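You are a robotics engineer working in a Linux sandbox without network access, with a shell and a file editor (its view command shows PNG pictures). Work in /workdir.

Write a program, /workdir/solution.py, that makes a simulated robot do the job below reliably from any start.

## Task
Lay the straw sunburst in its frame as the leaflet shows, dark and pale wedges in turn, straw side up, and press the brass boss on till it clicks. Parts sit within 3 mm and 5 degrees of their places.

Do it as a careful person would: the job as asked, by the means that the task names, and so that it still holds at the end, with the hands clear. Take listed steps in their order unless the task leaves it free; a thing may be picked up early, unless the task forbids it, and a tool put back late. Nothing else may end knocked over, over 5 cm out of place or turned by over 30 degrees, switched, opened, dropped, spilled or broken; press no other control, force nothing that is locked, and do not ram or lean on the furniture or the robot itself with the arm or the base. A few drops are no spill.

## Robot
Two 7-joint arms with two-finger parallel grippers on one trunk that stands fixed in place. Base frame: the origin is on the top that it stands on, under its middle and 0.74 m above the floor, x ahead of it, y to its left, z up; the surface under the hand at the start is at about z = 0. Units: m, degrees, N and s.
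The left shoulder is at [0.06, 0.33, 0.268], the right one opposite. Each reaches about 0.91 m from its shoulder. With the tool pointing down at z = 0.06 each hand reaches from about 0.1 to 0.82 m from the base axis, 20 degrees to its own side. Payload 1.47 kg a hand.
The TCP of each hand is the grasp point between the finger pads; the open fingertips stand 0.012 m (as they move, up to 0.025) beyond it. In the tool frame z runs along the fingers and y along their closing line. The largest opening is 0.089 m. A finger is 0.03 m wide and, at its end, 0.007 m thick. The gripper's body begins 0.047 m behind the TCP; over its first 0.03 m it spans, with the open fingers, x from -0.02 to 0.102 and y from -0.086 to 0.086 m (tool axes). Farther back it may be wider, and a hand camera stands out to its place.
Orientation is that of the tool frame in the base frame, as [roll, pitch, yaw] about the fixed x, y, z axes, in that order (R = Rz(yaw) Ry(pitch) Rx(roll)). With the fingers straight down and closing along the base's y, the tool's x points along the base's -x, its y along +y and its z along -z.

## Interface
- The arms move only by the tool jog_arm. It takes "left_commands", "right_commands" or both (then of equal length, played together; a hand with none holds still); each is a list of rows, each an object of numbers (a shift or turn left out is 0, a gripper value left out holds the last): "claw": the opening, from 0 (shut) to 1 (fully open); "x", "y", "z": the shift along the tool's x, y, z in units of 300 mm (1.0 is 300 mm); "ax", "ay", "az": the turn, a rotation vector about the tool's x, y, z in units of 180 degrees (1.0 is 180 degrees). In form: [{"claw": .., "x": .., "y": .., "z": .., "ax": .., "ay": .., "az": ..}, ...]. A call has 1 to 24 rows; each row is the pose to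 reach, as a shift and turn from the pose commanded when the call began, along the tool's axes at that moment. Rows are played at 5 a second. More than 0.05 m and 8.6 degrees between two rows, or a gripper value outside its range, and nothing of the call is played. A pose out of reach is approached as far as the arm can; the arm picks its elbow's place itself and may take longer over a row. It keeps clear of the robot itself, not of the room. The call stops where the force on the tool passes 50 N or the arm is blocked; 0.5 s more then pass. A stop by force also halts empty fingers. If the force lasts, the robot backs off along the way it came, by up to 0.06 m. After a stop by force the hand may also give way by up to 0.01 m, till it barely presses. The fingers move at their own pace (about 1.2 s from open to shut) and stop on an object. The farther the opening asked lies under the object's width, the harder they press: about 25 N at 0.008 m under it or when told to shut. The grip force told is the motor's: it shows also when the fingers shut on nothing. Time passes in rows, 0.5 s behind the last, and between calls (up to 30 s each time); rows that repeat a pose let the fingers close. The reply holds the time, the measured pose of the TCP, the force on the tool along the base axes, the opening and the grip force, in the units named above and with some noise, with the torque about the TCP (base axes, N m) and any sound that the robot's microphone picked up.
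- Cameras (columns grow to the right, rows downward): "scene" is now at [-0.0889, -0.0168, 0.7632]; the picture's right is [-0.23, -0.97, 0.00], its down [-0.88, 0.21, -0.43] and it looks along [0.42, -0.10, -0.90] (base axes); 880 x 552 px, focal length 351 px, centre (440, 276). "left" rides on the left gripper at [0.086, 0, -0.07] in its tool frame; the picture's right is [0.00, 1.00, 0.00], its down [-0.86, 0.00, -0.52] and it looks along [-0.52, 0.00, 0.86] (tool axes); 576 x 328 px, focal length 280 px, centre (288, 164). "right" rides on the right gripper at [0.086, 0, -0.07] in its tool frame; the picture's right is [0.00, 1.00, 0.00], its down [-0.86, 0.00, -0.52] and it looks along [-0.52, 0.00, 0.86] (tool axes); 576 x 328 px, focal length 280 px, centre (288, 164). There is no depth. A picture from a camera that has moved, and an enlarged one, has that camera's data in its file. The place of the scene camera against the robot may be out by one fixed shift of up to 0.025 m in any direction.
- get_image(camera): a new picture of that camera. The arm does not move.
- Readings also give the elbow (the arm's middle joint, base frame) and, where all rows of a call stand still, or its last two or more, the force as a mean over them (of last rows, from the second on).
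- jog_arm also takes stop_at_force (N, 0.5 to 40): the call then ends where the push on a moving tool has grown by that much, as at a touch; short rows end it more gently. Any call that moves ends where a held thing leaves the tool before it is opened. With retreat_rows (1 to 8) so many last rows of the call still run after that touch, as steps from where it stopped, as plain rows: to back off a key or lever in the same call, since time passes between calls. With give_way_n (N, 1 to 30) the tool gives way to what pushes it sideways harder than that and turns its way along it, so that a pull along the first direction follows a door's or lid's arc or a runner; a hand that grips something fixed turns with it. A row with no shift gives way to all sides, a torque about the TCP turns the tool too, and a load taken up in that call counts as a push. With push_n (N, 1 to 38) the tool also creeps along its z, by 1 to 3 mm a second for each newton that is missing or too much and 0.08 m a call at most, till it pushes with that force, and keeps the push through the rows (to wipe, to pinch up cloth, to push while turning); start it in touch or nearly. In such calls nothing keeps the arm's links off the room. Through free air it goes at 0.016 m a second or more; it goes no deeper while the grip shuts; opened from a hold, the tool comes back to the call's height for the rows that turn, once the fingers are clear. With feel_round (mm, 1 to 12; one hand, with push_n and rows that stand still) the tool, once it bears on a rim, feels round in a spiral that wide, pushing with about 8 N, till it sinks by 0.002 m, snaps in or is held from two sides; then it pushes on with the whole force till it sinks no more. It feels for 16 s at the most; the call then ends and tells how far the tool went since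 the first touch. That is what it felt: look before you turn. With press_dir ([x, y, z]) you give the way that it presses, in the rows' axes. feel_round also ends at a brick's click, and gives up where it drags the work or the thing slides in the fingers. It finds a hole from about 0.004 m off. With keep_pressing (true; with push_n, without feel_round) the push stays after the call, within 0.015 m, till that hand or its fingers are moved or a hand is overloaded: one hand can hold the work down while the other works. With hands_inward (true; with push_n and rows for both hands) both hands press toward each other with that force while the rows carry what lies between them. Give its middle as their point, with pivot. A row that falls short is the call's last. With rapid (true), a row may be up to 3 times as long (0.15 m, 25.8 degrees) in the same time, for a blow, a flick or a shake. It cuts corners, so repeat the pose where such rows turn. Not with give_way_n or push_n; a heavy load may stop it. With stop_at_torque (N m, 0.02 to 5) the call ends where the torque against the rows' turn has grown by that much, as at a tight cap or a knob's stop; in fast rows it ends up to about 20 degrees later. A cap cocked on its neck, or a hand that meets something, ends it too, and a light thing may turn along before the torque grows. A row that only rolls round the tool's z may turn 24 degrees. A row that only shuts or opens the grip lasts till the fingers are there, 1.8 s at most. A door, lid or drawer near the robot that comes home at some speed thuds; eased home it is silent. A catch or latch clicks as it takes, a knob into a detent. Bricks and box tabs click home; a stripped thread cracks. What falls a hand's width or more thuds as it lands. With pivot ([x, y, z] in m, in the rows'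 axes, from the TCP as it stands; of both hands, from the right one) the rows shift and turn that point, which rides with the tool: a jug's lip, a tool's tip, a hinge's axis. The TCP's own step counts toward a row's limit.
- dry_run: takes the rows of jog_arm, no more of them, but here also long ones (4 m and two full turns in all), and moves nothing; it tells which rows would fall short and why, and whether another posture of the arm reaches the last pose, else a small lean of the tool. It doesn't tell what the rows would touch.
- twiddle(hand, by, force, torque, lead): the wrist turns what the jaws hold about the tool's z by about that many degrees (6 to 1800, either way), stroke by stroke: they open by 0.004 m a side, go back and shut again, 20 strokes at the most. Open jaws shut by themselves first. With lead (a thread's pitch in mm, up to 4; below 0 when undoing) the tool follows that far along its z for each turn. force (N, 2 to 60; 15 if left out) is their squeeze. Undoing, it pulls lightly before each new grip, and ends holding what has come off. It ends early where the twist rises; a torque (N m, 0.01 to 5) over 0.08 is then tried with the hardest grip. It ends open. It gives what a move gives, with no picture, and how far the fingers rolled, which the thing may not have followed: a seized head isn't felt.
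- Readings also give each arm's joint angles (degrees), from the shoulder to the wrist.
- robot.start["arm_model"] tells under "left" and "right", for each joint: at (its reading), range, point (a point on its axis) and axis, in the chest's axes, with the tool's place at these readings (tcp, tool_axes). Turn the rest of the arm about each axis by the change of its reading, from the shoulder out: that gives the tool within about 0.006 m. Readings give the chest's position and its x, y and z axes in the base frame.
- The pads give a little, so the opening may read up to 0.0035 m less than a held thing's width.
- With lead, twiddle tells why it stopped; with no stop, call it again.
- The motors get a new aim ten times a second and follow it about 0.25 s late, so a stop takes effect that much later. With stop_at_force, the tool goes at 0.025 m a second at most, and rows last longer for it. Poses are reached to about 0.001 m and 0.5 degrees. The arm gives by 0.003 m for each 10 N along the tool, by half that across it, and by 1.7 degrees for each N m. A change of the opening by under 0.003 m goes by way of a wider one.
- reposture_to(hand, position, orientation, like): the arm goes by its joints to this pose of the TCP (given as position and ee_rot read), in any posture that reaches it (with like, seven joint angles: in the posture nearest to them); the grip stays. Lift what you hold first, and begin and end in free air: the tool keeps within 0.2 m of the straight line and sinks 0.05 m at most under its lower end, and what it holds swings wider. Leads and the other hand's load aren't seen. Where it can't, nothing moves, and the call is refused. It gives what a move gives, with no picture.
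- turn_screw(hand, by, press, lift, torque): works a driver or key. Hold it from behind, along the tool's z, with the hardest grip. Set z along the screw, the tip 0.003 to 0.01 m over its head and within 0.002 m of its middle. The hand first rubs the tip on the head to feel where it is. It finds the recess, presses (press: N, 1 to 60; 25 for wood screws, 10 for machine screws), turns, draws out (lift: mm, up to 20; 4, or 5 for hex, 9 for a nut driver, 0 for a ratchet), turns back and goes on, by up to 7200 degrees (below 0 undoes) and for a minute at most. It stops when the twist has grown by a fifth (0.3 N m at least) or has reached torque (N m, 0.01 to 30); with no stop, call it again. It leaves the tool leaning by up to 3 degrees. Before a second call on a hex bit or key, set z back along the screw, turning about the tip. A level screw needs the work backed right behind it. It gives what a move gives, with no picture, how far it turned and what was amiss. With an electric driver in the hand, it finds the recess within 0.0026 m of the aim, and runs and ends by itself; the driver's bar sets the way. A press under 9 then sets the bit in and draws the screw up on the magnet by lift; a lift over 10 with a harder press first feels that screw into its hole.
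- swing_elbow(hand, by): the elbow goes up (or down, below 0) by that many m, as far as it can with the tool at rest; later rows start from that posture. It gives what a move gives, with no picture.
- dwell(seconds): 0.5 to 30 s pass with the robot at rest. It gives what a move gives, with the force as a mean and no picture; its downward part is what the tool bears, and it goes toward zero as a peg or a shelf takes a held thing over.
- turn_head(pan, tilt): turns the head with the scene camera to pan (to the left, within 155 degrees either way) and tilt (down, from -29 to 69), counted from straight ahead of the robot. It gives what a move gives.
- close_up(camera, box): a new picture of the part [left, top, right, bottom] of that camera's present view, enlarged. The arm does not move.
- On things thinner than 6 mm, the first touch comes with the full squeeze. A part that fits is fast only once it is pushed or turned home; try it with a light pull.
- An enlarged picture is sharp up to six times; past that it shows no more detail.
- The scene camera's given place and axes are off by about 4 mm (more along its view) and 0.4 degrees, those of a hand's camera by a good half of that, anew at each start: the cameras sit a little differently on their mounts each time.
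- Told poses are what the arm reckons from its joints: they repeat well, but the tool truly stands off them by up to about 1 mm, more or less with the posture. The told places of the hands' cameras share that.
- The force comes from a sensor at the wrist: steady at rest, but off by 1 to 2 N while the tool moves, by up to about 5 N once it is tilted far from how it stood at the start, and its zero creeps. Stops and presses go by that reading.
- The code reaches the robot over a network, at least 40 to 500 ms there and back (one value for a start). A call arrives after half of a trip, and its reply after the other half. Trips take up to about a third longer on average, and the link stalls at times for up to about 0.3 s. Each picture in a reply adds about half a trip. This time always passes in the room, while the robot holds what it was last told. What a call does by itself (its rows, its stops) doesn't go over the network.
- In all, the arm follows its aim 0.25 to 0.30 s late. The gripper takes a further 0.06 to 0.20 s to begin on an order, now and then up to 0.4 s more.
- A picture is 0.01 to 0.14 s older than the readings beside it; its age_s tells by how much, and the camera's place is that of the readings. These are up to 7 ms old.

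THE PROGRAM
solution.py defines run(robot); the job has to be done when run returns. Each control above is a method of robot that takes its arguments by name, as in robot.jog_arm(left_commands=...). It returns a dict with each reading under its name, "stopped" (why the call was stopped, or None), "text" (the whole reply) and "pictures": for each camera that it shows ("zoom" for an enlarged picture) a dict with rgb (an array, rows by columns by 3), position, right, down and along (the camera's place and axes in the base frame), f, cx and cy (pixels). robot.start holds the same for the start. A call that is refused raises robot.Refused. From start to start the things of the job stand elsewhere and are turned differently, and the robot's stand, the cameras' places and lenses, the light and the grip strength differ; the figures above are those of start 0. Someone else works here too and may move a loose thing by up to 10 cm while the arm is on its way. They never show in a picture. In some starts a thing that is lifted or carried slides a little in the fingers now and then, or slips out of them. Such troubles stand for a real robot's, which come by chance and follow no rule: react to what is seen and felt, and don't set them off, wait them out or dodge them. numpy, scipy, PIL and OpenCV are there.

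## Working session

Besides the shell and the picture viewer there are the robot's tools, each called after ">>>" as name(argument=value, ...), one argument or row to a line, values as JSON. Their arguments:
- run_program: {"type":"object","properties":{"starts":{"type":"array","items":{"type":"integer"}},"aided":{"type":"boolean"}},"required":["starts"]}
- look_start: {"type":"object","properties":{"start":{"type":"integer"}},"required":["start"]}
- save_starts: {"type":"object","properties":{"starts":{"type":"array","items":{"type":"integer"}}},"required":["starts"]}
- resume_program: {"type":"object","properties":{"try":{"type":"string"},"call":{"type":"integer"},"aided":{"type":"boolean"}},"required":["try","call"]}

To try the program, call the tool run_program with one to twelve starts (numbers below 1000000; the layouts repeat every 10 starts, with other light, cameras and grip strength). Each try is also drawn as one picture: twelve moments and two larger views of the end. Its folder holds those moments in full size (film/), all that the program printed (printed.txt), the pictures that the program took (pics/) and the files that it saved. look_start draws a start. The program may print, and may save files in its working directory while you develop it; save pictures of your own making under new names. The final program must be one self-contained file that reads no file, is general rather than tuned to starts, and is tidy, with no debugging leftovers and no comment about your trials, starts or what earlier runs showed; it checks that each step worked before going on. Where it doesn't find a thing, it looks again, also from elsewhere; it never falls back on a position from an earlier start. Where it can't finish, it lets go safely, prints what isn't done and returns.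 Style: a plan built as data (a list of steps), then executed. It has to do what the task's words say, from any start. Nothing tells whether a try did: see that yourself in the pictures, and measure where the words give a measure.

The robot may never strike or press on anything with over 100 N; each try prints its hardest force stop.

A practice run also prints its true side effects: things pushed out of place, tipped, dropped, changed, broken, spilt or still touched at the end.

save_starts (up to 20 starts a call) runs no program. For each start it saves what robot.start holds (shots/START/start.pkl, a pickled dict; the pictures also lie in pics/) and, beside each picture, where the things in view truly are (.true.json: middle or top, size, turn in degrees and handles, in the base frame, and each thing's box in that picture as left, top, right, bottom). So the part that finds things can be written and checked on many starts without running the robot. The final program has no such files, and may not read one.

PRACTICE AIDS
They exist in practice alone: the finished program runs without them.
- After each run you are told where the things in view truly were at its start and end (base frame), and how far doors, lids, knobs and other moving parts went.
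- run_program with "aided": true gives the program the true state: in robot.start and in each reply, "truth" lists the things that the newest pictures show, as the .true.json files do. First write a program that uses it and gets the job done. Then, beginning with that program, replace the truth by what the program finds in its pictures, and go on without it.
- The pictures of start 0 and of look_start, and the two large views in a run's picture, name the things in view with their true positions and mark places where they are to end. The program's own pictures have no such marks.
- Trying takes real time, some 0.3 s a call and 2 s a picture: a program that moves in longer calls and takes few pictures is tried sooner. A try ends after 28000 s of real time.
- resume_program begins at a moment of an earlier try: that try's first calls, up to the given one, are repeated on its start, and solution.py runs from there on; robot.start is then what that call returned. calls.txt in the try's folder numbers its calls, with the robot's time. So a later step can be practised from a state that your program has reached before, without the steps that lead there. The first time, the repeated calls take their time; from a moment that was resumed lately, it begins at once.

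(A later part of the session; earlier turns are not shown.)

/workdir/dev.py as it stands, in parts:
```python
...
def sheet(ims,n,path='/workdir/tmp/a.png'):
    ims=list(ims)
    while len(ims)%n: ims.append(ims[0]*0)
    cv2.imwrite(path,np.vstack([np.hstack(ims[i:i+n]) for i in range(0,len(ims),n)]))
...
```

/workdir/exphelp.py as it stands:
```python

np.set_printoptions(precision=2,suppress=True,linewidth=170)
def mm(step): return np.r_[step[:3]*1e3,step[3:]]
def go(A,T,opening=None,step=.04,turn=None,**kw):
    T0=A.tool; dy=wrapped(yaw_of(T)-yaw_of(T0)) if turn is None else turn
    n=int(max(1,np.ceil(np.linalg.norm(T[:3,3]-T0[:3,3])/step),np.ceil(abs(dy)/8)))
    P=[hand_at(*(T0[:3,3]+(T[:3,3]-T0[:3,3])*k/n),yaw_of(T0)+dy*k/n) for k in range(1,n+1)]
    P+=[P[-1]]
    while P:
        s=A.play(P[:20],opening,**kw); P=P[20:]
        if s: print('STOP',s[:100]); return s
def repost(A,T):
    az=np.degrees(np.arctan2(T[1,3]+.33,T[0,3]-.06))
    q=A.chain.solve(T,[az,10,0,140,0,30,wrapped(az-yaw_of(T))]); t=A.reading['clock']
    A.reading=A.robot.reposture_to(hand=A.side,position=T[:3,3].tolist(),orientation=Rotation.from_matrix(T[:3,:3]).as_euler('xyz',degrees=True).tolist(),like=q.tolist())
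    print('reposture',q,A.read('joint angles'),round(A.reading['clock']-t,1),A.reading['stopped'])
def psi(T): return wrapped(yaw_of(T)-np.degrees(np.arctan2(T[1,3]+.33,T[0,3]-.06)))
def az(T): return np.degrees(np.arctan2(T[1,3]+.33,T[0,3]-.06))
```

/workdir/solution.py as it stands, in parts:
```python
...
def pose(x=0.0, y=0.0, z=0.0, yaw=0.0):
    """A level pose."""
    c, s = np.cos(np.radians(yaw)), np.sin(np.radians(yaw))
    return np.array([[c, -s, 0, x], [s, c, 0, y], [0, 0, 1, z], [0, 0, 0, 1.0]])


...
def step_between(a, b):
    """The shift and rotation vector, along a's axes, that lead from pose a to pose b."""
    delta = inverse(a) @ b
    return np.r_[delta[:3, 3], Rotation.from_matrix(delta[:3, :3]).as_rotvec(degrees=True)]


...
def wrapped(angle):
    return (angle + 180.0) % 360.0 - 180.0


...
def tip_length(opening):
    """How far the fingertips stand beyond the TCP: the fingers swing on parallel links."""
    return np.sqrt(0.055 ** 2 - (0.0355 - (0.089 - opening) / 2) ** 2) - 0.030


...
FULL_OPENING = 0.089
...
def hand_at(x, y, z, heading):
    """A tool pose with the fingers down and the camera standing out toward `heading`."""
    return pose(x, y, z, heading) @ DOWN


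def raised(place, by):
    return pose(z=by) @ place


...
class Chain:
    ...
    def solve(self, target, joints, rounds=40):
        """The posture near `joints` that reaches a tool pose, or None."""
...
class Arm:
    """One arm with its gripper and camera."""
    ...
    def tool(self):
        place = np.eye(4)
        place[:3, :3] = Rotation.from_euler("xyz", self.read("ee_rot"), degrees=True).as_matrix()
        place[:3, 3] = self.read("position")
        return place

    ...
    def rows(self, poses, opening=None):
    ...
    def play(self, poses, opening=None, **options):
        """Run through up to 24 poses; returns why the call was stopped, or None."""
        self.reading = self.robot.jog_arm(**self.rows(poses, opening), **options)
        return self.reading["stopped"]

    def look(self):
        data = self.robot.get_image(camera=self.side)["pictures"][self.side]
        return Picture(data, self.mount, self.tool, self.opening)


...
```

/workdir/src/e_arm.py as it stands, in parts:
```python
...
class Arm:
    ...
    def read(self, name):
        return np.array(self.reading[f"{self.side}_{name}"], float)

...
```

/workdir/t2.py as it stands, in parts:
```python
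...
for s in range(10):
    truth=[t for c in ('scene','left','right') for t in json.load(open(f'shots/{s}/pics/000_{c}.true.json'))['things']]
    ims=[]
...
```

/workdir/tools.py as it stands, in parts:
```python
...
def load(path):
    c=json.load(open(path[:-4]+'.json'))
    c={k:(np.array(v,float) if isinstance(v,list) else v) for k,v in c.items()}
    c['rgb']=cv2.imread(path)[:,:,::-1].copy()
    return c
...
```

```bash
cd /workdir; head -24 runs/007_start0/printed.txt | sed "s/{'stopped.*} //" | cut -c1-420; tail -22 runs/007_start0/calls.txt | head -0; python3 -c "
from dev import *
f=sorted(glob.glob('runs/007_start0/pics/*.png'))[3:]
print(f)
sheet([cv2.imread(x) for x in f],3)
"
```

```text
reposture [ 28.47 -41.14   0.03 148.22   0.01  72.92  28.49] [ 27.2 -41.2   1.2 148.2   0.6  72.9  27.9] 7.1 None
(0.061, -0.167) 0 right hand would fall short: row 3 (row 3: joint 2, 4 at its end (1 is at the shoulder); short by 0.032 m and 0.0 degrees; another posture of the arm reaches the last pose)
(0.061, -0.167) 180 right hand would fall short: row 3 (row 3: joint 2, 4 at its end (1 is at the shoulder); short by 0.032 m and 0.0 degrees; another posture of the arm reaches the last pose)
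(0.199, -0.431) 0 every row is in reach
(0.199, -0.431) 180 every row is in reach
(0.103, -0.198) 0 right hand would fall short: row 3 (row 3: the arm would meet the robot's body; short by 0.197 m and 0.0 degrees; no clear posture reaches the last pose from here; it does with the tool turned by [-15.0, 0.0, 0.0] degrees about the base axes)
(0.103, -0.198) 180 right hand would fall short: row 3 (row 3: the arm would meet the robot's body; short by 0.22 m and 0.0 degrees; no clear posture reaches the last pose from here; it does with the tool turned by [-15.0, 0.0, 0.0] degrees about the base axes)
(0.219, -0.347) 0 right hand would fall short: row 3 (row 3: joint 2, 4 at its end (1 is at the shoulder); short by 0.034 m and 0.0 degrees; another posture of the arm reaches the last pose)
(0.219, -0.347) 180 right hand would fall short: row 3 (row 3: the arm would meet the robot's body; short by 0.208 m and 0.0 degrees; no clear posture reaches the last pose from here; it does with the tool turned by [0.0, 15.0, 0.0] degrees about the base axes)
(0.208, 0.318) 0 every row is in reach
(0.208, 0.318) 180 right hand would fall short: row 3 (row 3: the arm would meet the other arm; short by 0.219 m and 0.0 degrees; no clear posture reaches the last pose from here; it does with the tool turned by [22.0, 21.0, 0.0] degrees about the base axes)
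0.0005293069853940653 [450.75  -5.     0.  ] 0.5131578947368421 39 [ 0.37  0.91 -0.    0.   -0.    2.27]
0.0536 24.0
small [ 0.16 -0.16  0.17 -0.1   0.5   0.1 ] [ 0.26 -0.26  0.27 -0.1   0.4   0.1 ]
small [ 0.45  0.05 -0.33 -0.   -0.    0.1 ] [ 0.45  0.05 -0.33 -0.   -0.    0.1 ]
small [-0.1  -0.45  0.17  0.   -0.1   0.1 ] [-0.1  -0.55  0.17 -0.   -0.    0.1 ]
small [ 0.32 -0.18  0.37 -0.   -0.1  -0.4 ] [ 0.32 -0.18  0.37 -0.   -0.1  -0.4 ]
small [ 0.14  0.41 -0.53 -0.   -0.    0.1 ] [ 0.04  0.41 -0.43  0.   -0.1   0.1 ]
small [-0.    0.37 -0.13  0.   -0.1   0.1 ] [-0.1   0.37 -0.13  0.   -0.1   0.1 ]
small [-0.08  0.31 -0.13  0.   -0.1   0.1 ] [-0.18  0.31 -0.13  0.   -0.1   0.1 ]
small [-0.03 -0.07  0.07 -0.1   0.4  -0.4 ] [-0.03  0.03  0.17 -0.1   0.4  -0.4 ]
down stopped in row 8 (right hand): the force on the tool changed by as much as was asked; the commanded pose now lies on the row's line, as far along as the tool got [-0.57  0.48  4.47  0.   -0.1   0.1 ] [ 0.2 -0.1  0.4] {'stopped': "stopped in row 8 (right hand): the force on the tool changed by as much as was asked; the commanded pose now lies on the row's line, as far along as the tool got", 'clock': 59.9, 'stopp
push stopped in row 10 (right hand): it sank and bears again, or is held from two sides; the commanded pose is now the measured one [ 1.23 -0.72 29.37  0.11 -0.2   3.1 ] [-0.2  0.  -0.4] clock: 66.2
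left_position: [0.2998, 0.6001, 0.3294]
['runs/007_start0/pics/017_right.png', 'runs/007_start0/pics/023_right.png', 'runs/007_start0/pics/049_right.png', 'runs/007_start0/pics/051_right.png', 'runs/007_start0/pics/054_right.png', 'runs/007_start0/pics/059_right.png']
```

View /workdir/tmp/a.png

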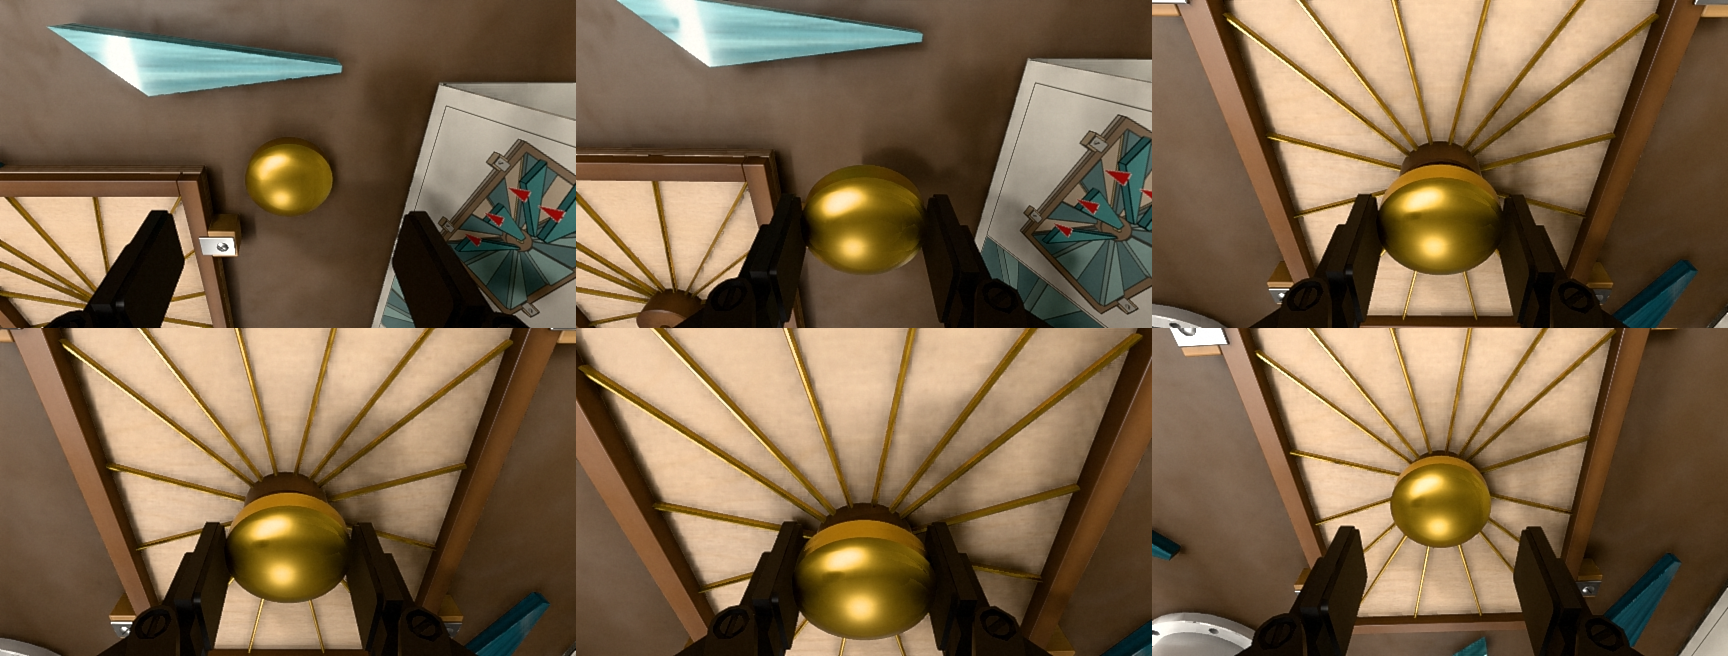

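```bash
cd /workdir; python3 - <<'EOF'
import json
W=[]
for s in range(10):
    th={}
    for c in ['scene','left','right']:
        for t in json.load(open(f'shots/{s}/pics/000_{c}.true.json'))['things']:
            if 'wedge' in t['name']: th[tuple(t['centre'])]=t
    for t in th.values():
        x,y=t['centre'][:2]
        if min(((x-.06)**2+(y-k)**2)**.5 for k in (-.33,.33))<.225 or (x*x+y*y)**.5<.19: W.append((s,x,y,t['yaw']))
print(len(W))
open('exp3.py','w').write('W='+repr(W)+'''
def short(t):
    if 'every row' in t: return 'OK'
    a='body' if "robot's body" in t else 'other' if 'other arm' in t else 'joint' if 'joint' in t else '?'+t
    return a+('+posture' if 'another posture' in t else '-')
def run(robot):
    R=Arm(robot,'right'); L=Arm(robot,'left')
    F=pose(.30062,-.14043,0,-.08)
    T=hand_at(*F[:2,3],.045+.0242+.008,90)
    go(R,raised(T,.02),0.0); R.play([R.tool],0.0); go(R,T)
    s=R.play([raised(T,z) for z in np.linspace(0,-.014,15)],stop_at_force=3.); print(s and s[:20],R.tool[:3,3]*1e3)
    for f in (10,15,20,25,30,36):
        s=R.play([R.tool]*8,push_n=f); print(f,s,R.tool[:3,3]*1e3,[l for l in R.reading['text'].split('\\n') if not l.startswith(('left','right_','chest','head','right j')) or 'right_mean' in l], [k for k in R.reading if 'sound' in k or 'heard' in k])
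    go(R,raised(R.tool,.05)); R.look()
    go(R,hand_at(.4,-.3,.3,90),FULL_OPENING); go(R,hand_at(.35,-.55,.33,90)); R.look(); go(R,hand_at(.5,-.55,.33,90)); R.look()
    for A,B,k in ((R,L,-1),(L,R,1)):
        for C,kk,xy,h in ((B,-k,(.12,-k*.65),-k*90),(A,k,(.40,k*.25),0)):
            T=hand_at(*xy,.33,h); a=np.degrees(np.arctan2(xy[1]-kk*.33,xy[0]-.06))
            q=C.chain.solve(T,[-kk*a,10,0,140,0,30,0])
            C.reading=robot.reposture_to(hand=C.side,position=T[:3,3].tolist(),orientation=Rotation.from_matrix(T[:3,:3]).as_euler('xyz',degrees=True).tolist(),like=q.tolist())
        robot.get_image(camera='scene')
        for s,x,y,yaw in W:
            out=[]
            for h in (yaw,yaw+180):
                x0,y0=np.array([x,y])-.005*np.array([np.cos(np.radians(yaw)),np.sin(np.radians(yaw))])
                out.append(short(robot.dry_run(**A.rows([hand_at(.35,y0*.8,.12,wrapped(h)*.5),hand_at(x0,y0,.10,h),hand_at(x0,y0,.03,h)],.05))['text']))
            print(A.side,s,x,y,yaw,out)
''')
EOF
cat src/*.py exphelp.py exp3.py > solution.py
```

```text
31
```

>>> resume_program(
  try="runs/007_start0",
  call=47,
  aided=true,
)

```text
start 0: the program ran to its end; ended at 171 s after 147 calls; force stops 0; side effects: none; picture: runs/008_start0/film.png
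truly, at the start (base frame, m): thin dark wedge middle [0.468, 0.401, 0.005], turned -178.0 degrees; thick pale wedge middle [0.199, -0.431, 0.009], turned -15.0 degrees; thin dark wedge middle [0.428, -0.459, 0.005], turned -161.0 degrees; thick pale wedge middle [0.41, 0.067, 0.009], turned 180.0 degrees; thick pale wedge middle [0.208, 0.318, 0.009], turned 62.0 degrees; thin dark wedge middle [0.527, 0.174, 0.005], turned -153.0 degrees; thick pale wedge middle [0.487, -0.601, 0.009], turned 75.0 degrees; thin dark wedge middle [0.459, -0.278, 0.005], turned -101.0 degrees; thick pale wedge middle [0.391, 0.274, 0.009], turned 178.0 degrees; thin dark wedge middle [0.159, 0.15, 0.005], turned -6.0 degrees; thick pale wedge middle [0.314, -0.381, 0.009], turned 86.0 degrees; thin dark wedge middle [0.418, 0.166, 0.005], turned -96.0 degrees; thick pale wedge middle [0.11, -0.625, 0.009], turned 175.0 degrees; thin dark wedge middle [0.061, -0.167, 0.005], turned 140.0 degrees; thick pale wedge middle [0.219, 0.042, 0.009], turned -50.0 degrees; brass boss middle [0.45, -0.005, 0.009], turned -142.0 degrees
truly, at the end (base frame, m): thin dark wedge middle [0.468, 0.401, 0.005], turned -178.0 degrees; thick pale wedge middle [0.199, -0.431, 0.009], turned -15.0 degrees; thin dark wedge middle [0.428, -0.459, 0.005], turned -161.0 degrees; thick pale wedge middle [0.41, 0.067, 0.009], turned 180.0 degrees; thin dark wedge middle [0.227, -0.551, 0.005], turned 175.0 degrees; thick pale wedge middle [0.208, 0.318, 0.009], turned 62.0 degrees; thin dark wedge middle [0.527, 0.174, 0.005], turned -153.0 degrees; thick pale wedge middle [0.487, -0.601, 0.009], turned 75.0 degrees; thin dark wedge middle [0.459, -0.278, 0.005], turned -101.0 degrees; thick pale wedge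 middle [0.391, 0.274, 0.009], turned 178.0 degrees; thin dark wedge middle [0.159, 0.15, 0.005], turned -6.0 degrees; thick pale wedge middle [0.314, -0.381, 0.009], turned 86.0 degrees; thin dark wedge middle [0.418, 0.166, 0.005], turned -96.0 degrees; thick pale wedge middle [0.11, -0.625, 0.009], turned 175.0 degrees; thin dark wedge middle [0.061, -0.167, 0.005], turned 140.0 degrees; thick pale wedge middle [0.219, 0.042, 0.009], turned -50.0 degrees
; short by 0.086 m and 19.0 degrees; no clear posture reaches the last pose from here; it does with the tool turned by [-26.0, 14.0, 0.0] degrees about the base axes)-', '?left hand would fall short: row 2, 3 (row 2: the arm is stretched; short by 0.09 m and 37.0 degrees; no clear posture reaches the last pose from here; it does with the tool turned by [-26.0, 14.0, 0.0] degrees about the base axes)-']
left 3 0.185 0.167 22.0 ['OK', 'OK']
left 3 0.242 -0.4 -58.0 ['?left hand would fall short: row 2, 3 (row 2: the arm is stretched; short by 0.089 m and 19.0 degrees; no clear posture reaches the last pose from here; it does with the tool turned by [-29.0, 7.0, 0.0] degrees about the base axes)-', '?left hand would fall short: row 2, 3 (row 2: the arm is stretched; short by 0.087 m and 39.0 degrees; no clear posture reaches the last pose from here; it does with the tool turned by [-29.0, 7.0, 0.0] degrees about the base axes)-']
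left 3 0.087 -0.102 -72.0 ['OK', 'OK']
left 3 0.215 0.345 -15.0 ['joint+posture', 'joint-']
left 3 0.132 -0.209 -48.0 ['other-', 'other-']
left 4 0.237 -0.398 164.0 ['joint-', '?left hand would fall short: row 2, 3 (row 2: the arm is stretched; short by 0.102 m and 6.0 degrees; no clear posture reaches the last pose from here; it does with the tool turned by [-29.0, 8.0, 0.0] degrees about the base axes)-']
left 4 0.105 0.127 11.0 ['OK', 'OK']
left 5 0.139 -0.168 114.0 ['other+posture', 'other+posture']
left 5 0.247 0.31 47.0 ['OK', 'OK']
left 6 0.215 -0.178 -81.0 ['OK', 'OK']
left 6 0.16 0.018 68.0 ['OK', 'OK']
left 6 0.272 -0.375 -14.0 ['?left hand would fall short: row 2, 3 (row 2: the arm is stretched; short by 0.03 m and 2.0 degrees; no clear posture reaches the last pose from here; it does with the tool turned by [-29.0, 7.0, 0.0] degrees about the base axes)-', 'joint-']
left 6 0.239 0.304 11.0 ['OK', 'OK']
left 7 0.116 0.124 147.0 ['body+posture', 'OK']
left 7 0.152 -0.217 26.0 ['other-', 'other-']
left 7 0.225 -0.438 90.0 ['?left hand would fall short: row 1, 2, 3 (row 1: the arm is stretched; short by 0.033 m and 2.0 degrees; no clear posture reaches the last pose from here)-', '?left hand would fall short: row 1, 2, 3 (row 1: the arm is stretched; short by 0.033 m and 2.0 degrees; no clear posture reaches the last pose from here)-']
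left 7 0.181 0.242 -11.0 ['joint+posture', 'body-']
left 8 0.11 -0.177 63.0 ['other-', 'other-']
left 8 0.243 0.238 -33.0 ['OK', 'body+posture']
left 9 0.197 -0.181 -40.0 ['OK', 'body+posture']
```

```bash
cd /workdir; head -7 runs/008_start0/printed.txt | cut -c1-400; python3 - <<'EOF'
import re,ast
D={}
for l in open('runs/008_start0/printed.txt').read().split('\n')[7:]:
    m=re.match(r'(\w+) (\d) (\S+) (\S+) (\S+) (\[.*)',l)
    if m: D.setdefault(m.groups()[1:5],{})[m[1]]=[('far' if o[0]=='?' else o) for o in ast.literal_eval(m[6])]
for k,v in D.items():
    x,y=float(k[1]),float(k[2])
    print(*k,'d=%.3f'%min(((x-.06)**2+(y-c)**2)**.5 for c in (-.33,.33)),'R',*v['right'],' L',*v['left'])
EOF
python3 -c "
from dev import *
f=sorted(glob.glob('runs/008_start0/pics/*.png'))[-5:]
print(f)
a=[cv2.imread(x) for x in f]
cv2.imwrite('tmp/a.png',np.vstack([cv2.resize(np.hstack(a[:3]),(1760,334)),np.hstack(a[3:])]))
"
```

```text
stopped in row 11 (r [ 300.7 -140.3   69.3]
10 None [ 301.2 -139.9   68.8] ['clock: 83.4', 'right_mean force: [-3.22, -1.24, 9.82]'] []
15 None [ 301.1 -139.9   68.9] ['clock: 86.0', 'right_mean force: [-3.22, -3.58, 14.7]'] []
20 None [ 301.2 -139.9   68.9] ['clock: 88.5', 'right_mean force: [-5.7, -4.58, 19.9]'] []
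25 None [ 301.2 -139.9   68.9] ['clock: 91.1', 'right_mean force: [-6.73, -6.4, 24.91]'] []
30 None [ 301.2 -139.9   68.8] ['clock: 93.6', 'right_mean force: [-8.41, -7.78, 29.6]'] []
36 None [ 301.3 -139.8   68.8] ['clock: 96.2', 'right_mean force: [-10.56, -9.65, 35.83]'] []
0 0.199 -0.431 -15.0 d=0.172 R joint+posture body-  L far far
0 0.208 0.318 62.0 d=0.148 R other- other-  L body- body-
0 0.159 0.15 -6.0 d=0.205 R OK OK  L OK body+posture
0 0.061 -0.167 140.0 d=0.163 R joint+posture joint+posture  L other+posture other+posture
1 0.103 -0.198 -149.0 d=0.139 R body+posture joint+posture  L other- other-
1 0.129 -0.055 -133.0 d=0.284 R OK OK  L OK OK
1 0.219 -0.347 -170.0 d=0.160 R body- joint+posture  L other- other-
1 0.198 0.33 -120.0 d=0.138 R other- other-  L joint- joint-
2 0.23 0.275 107.0 d=0.179 R OK OK  L OK OK
2 0.196 -0.21 -70.0 d=0.181 R OK OK  L OK other+posture
2 0.232 -0.393 62.0 d=0.183 R OK OK  L far far
3 0.185 0.167 22.0 d=0.205 R OK body+posture  L OK OK
3 0.242 -0.4 -58.0 d=0.195 R OK OK  L far far
3 0.087 -0.102 -72.0 d=0.230 R OK OK  L OK OK
3 0.215 0.345 -15.0 d=0.156 R other- other-  L joint+posture joint-
3 0.132 -0.209 -48.0 d=0.141 R joint+posture joint+posture  L other- other-
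4 0.237 -0.398 164.0 d=0.190 R OK OK  L joint- far
4 0.105 0.127 11.0 d=0.208 R OK body+posture  L OK OK
5 0.139 -0.168 114.0 d=0.180 R OK body+posture  L other+posture other+posture
5 0.247 0.31 47.0 d=0.188 R OK other+posture  L OK OK
6 0.215 -0.178 -81.0 d=0.217 R OK OK  L OK OK
6 0.16 0.018 68.0 d=0.328 R OK OK  L OK OK
6 0.272 -0.375 -14.0 d=0.217 R OK OK  L far joint-
6 0.239 0.304 11.0 d=0.181 R OK joint+posture  L OK OK
7 0.116 0.124 147.0 d=0.213 R OK OK  L body+posture OK
7 0.152 -0.217 26.0 d=0.146 R joint+posture body-  L other- other-
7 0.225 -0.438 90.0 d=0.197 R OK OK  L far far
7 0.181 0.242 -11.0 d=0.150 R other- other-  L joint+posture body-
8 0.11 -0.177 63.0 d=0.161 R joint+posture body-  L other- other-
8 0.243 0.238 -33.0 d=0.205 R OK OK  L OK body+posture
9 0.197 -0.181 -40.0 d=0.202 R OK OK  L OK body+posture
['runs/008_start0/pics/075_right.png', 'runs/008_start0/pics/079_right.png', 'runs/008_start0/pics/081_right.png', 'runs/008_start0/pics/086_scene.png', 'runs/008_start0/pics/155_scene.png']
```

View /workdir/tmp/a.png

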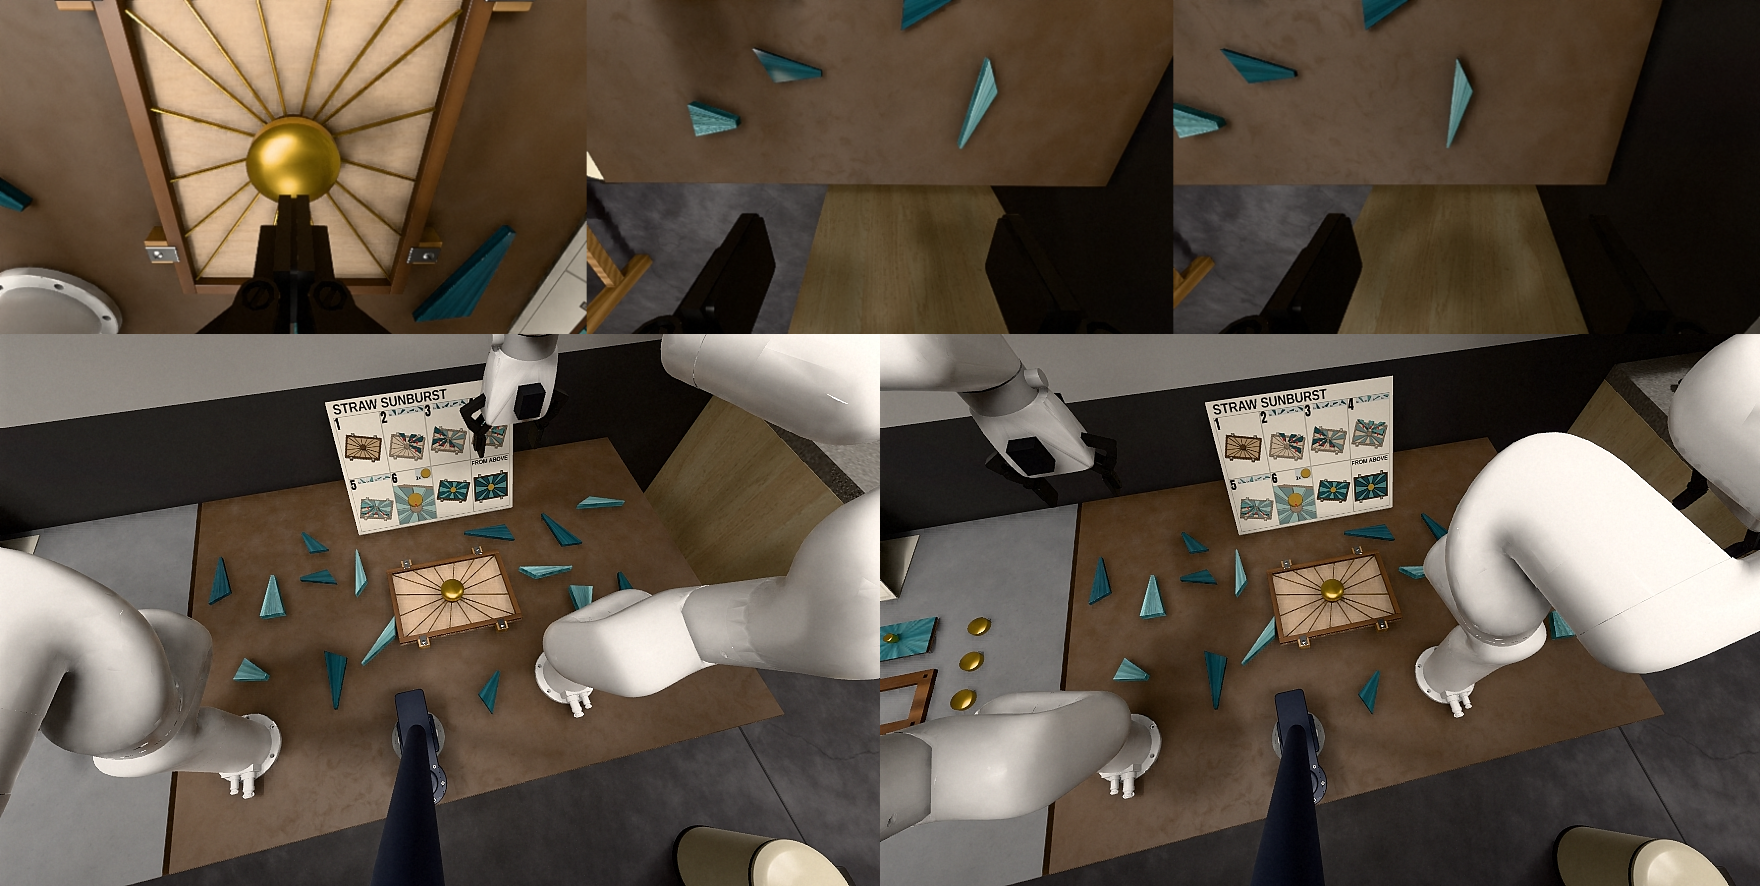

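```bash
cd /workdir; cat >> exphelp.py <<'EOF'
class Spy:
    STD=('clock','left_','right_','chest','head pan','right joints','left joints','taken')
    def __init__(s,r): s.r=r; s.start=r.start; s.Refused=r.Refused
    def __getattr__(s,n):
        f=getattr(s.r,n)
        def g(**k):
            o=f(**k)
            if n not in ('dry_run','close_up','get_image'):
                for l in o['text'].split('\n'):
                    if not l.startswith(s.STD) and 'changed by as much' not in l: print('  >>',n,o.get('clock'),l[:200])
            return o
        return g
def repo(C,T,q):
    try:
        C.reading=C.robot.reposture_to(hand=C.side,position=T[:3,3].tolist(),orientation=Rotation.from_matrix(T[:3,:3]).as_euler('xyz',degrees=True).tolist(),like=np.array(q).tolist())
        print('repo',np.round(q),C.read('joint angles'),C.reading['clock']); return True
    except C.robot.Refused as e: print('refused',e); return False
EOF
cat > exp4.py <<'EOF'
import re
def run(robot):
    robot=Spy(robot)
    R=Arm(robot,'right'); L=Arm(robot,'left')
    F=pose(.30062,-.14043,0,-.08)
    def pull():
        T=hand_at(*F[:2,3],.0305+tip_length(.054),90)
        go(R,raised(T,.04),.066); R.play([R.tool],.066); go(R,T,step=.01); R.play([R.tool]*3,0.0); T=R.tool
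        s=R.play([raised(T,z) for z in np.linspace(0,.004,10)],stop_at_force=3.)
        print('pull',s and s[:30],mm(step_between(T,R.tool)),R.read('contact_force'),R.opening)
        go(R,T,step=.002); R.play([R.tool]*2,.066); go(R,raised(T,.04))
    T=hand_at(*F[:2,3],.045+.0242+.008,90)
    go(R,raised(T,.02),0.0); R.play([R.tool],0.0); go(R,T)
    s=R.play([raised(T,z) for z in np.linspace(0,-.014,15)],stop_at_force=3.); print(s and s[:20],R.tool[:3,3]*1e3)
    for f in (12,25,38):
        s=R.play([R.tool]*12,push_n=f); print(f,s,R.tool[:3,3]*1e3)
    go(R,raised(R.tool,.03)); pull()
    go(R,hand_at(.4,-.4,.2,90))
    for j5 in (150,-150):
        T=hand_at(.30,.33,.2,180)
        repo(L,T,L.chain.solve(T,[-j5/5,0,j5/5,130,j5,-25,(j5-180 if j5>0 else j5+180)]))
        for op in (.089,.04):
            go(L,hand_at(.27,.33,.07,180),op); L.play([L.tool],op)
            out=[]
            for h in range(0,360,20):
                t=robot.dry_run(**L.rows([hand_at(.27,.33,.03,180+(h-180)*.5),hand_at(.27,.33,.03,h)]+[hand_at(.06+d,.33,.03,h) for d in np.arange(.19,.105,-.01)]))['text']
                m=re.search(r'row (\d+): ([^;]*);',t)
                out.append((h,round(.22-.01*int(m[1])+.01,2),m[2][-12:]) if m else (h,'ok'))
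            print(j5,op,L.read('joint angles'),out)
        go(L,hand_at(.30,.33,.2,180))
EOF
cat src/*.py exphelp.py exp4.py > solution.py
```

```text
(no output)
```

>>> resume_program(
  try="runs/007_start0",
  call=47,
  aided=true,
)

```text
start 0: the program crashed; ended at 111 s after 18 calls; force stops 0; side effects: none; picture: runs/009_start0/film.png
truly, at the start (base frame, m): thin dark wedge middle [0.468, 0.401, 0.005], turned -178.0 degrees; thick pale wedge middle [0.199, -0.431, 0.009], turned -15.0 degrees; thin dark wedge middle [0.428, -0.459, 0.005], turned -161.0 degrees; thick pale wedge middle [0.41, 0.067, 0.009], turned 180.0 degrees; thick pale wedge middle [0.208, 0.318, 0.009], turned 62.0 degrees; thin dark wedge middle [0.527, 0.174, 0.005], turned -153.0 degrees; thick pale wedge middle [0.487, -0.601, 0.009], turned 75.0 degrees; thin dark wedge middle [0.459, -0.278, 0.005], turned -101.0 degrees; thick pale wedge middle [0.391, 0.274, 0.009], turned 178.0 degrees; thin dark wedge middle [0.159, 0.15, 0.005], turned -6.0 degrees; thick pale wedge middle [0.314, -0.381, 0.009], turned 86.0 degrees; thin dark wedge middle [0.418, 0.166, 0.005], turned -96.0 degrees; thick pale wedge middle [0.11, -0.625, 0.009], turned 175.0 degrees; thin dark wedge middle [0.061, -0.167, 0.005], turned 140.0 degrees; thick pale wedge middle [0.219, 0.042, 0.009], turned -50.0 degrees; brass boss middle [0.45, -0.005, 0.009], turned -142.0 degrees
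truly, at the end (base frame, m): thin dark wedge middle [0.468, 0.401, 0.005], turned -178.0 degrees; thick pale wedge middle [0.199, -0.431, 0.009], turned -15.0 degrees; thin dark wedge middle [0.428, -0.459, 0.005], turned -161.0 degrees; thick pale wedge middle [0.41, 0.067, 0.009], turned 180.0 degrees; thin dark wedge middle [0.227, -0.551, 0.005], turned 175.0 degrees; thick pale wedge middle [0.208, 0.318, 0.009], turned 62.0 degrees; thin dark wedge middle [0.527, 0.174, 0.005], turned -153.0 degrees; thick pale wedge middle [0.487, -0.601, 0.009], turned 75.0 degrees; thin dark wedge middle [0.459, -0.278, 0.005], turned -101.0 degrees; thick pale wedge middle [0.391, 0.274, 0.009], turned 178.0 degrees; thin dark wedge middle [0.159, 0.15, 0.005], turned -6.0 degrees; thick pale wedge middle [0.314, -0.381, 0.009], turned 86.0 degrees; thin dark wedge middle [0.418, 0.166, 0.005], turned -96.0 degrees; thick pale wedge middle [0.11, -0.625, 0.009], turned 175.0 degrees; thin dark wedge middle [0.061, -0.167, 0.005], turned 140.0 degrees; thick pale wedge middle [0.219, 0.042, 0.009], turned -50.0 degrees
  >> jog_arm 80.8 heard: snap
stopped in row 11 (r [ 301.1 -140.3   69.7]
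12 None [ 301.4 -140.1   68.9]
25 None [ 301.4 -140.    68.8]
38 None [ 301.5 -140.    68.8]
pull stopped in row 5 (right hand): [ 0.  -0.   0.   0.   0.1  0. ] [-0.5 -0.4  0.4] 0.0536
AttributeError: 'NoneType' object has no attribute 'rint'

The above exception was the direct cause of the following exception:

Traceback (most recent call last):
  File "solution.py", line 686, in run
    repo(L,T,L.chain.solve(T,[-j5/5,0,j5/5,130,j5,-25,(j5-180 if j5>0 else j5+180)]))
    ~~~~^^^^^^^^^^^^^^^^^^^^^^^^^^^^^^^^^^^^^^^^^^^^^^^^^^^^^^^^^^^^^^^^^^^^^^^^^^^^^
  File "solution.py", line 664, in repo
    print('repo',np.round(q),C.read('joint angles'),C.reading['clock']); return True
                 ~~~~~~~~^^^
TypeError: loop of ufunc does not support argument 0 of type NoneType which has no callable rint method
```

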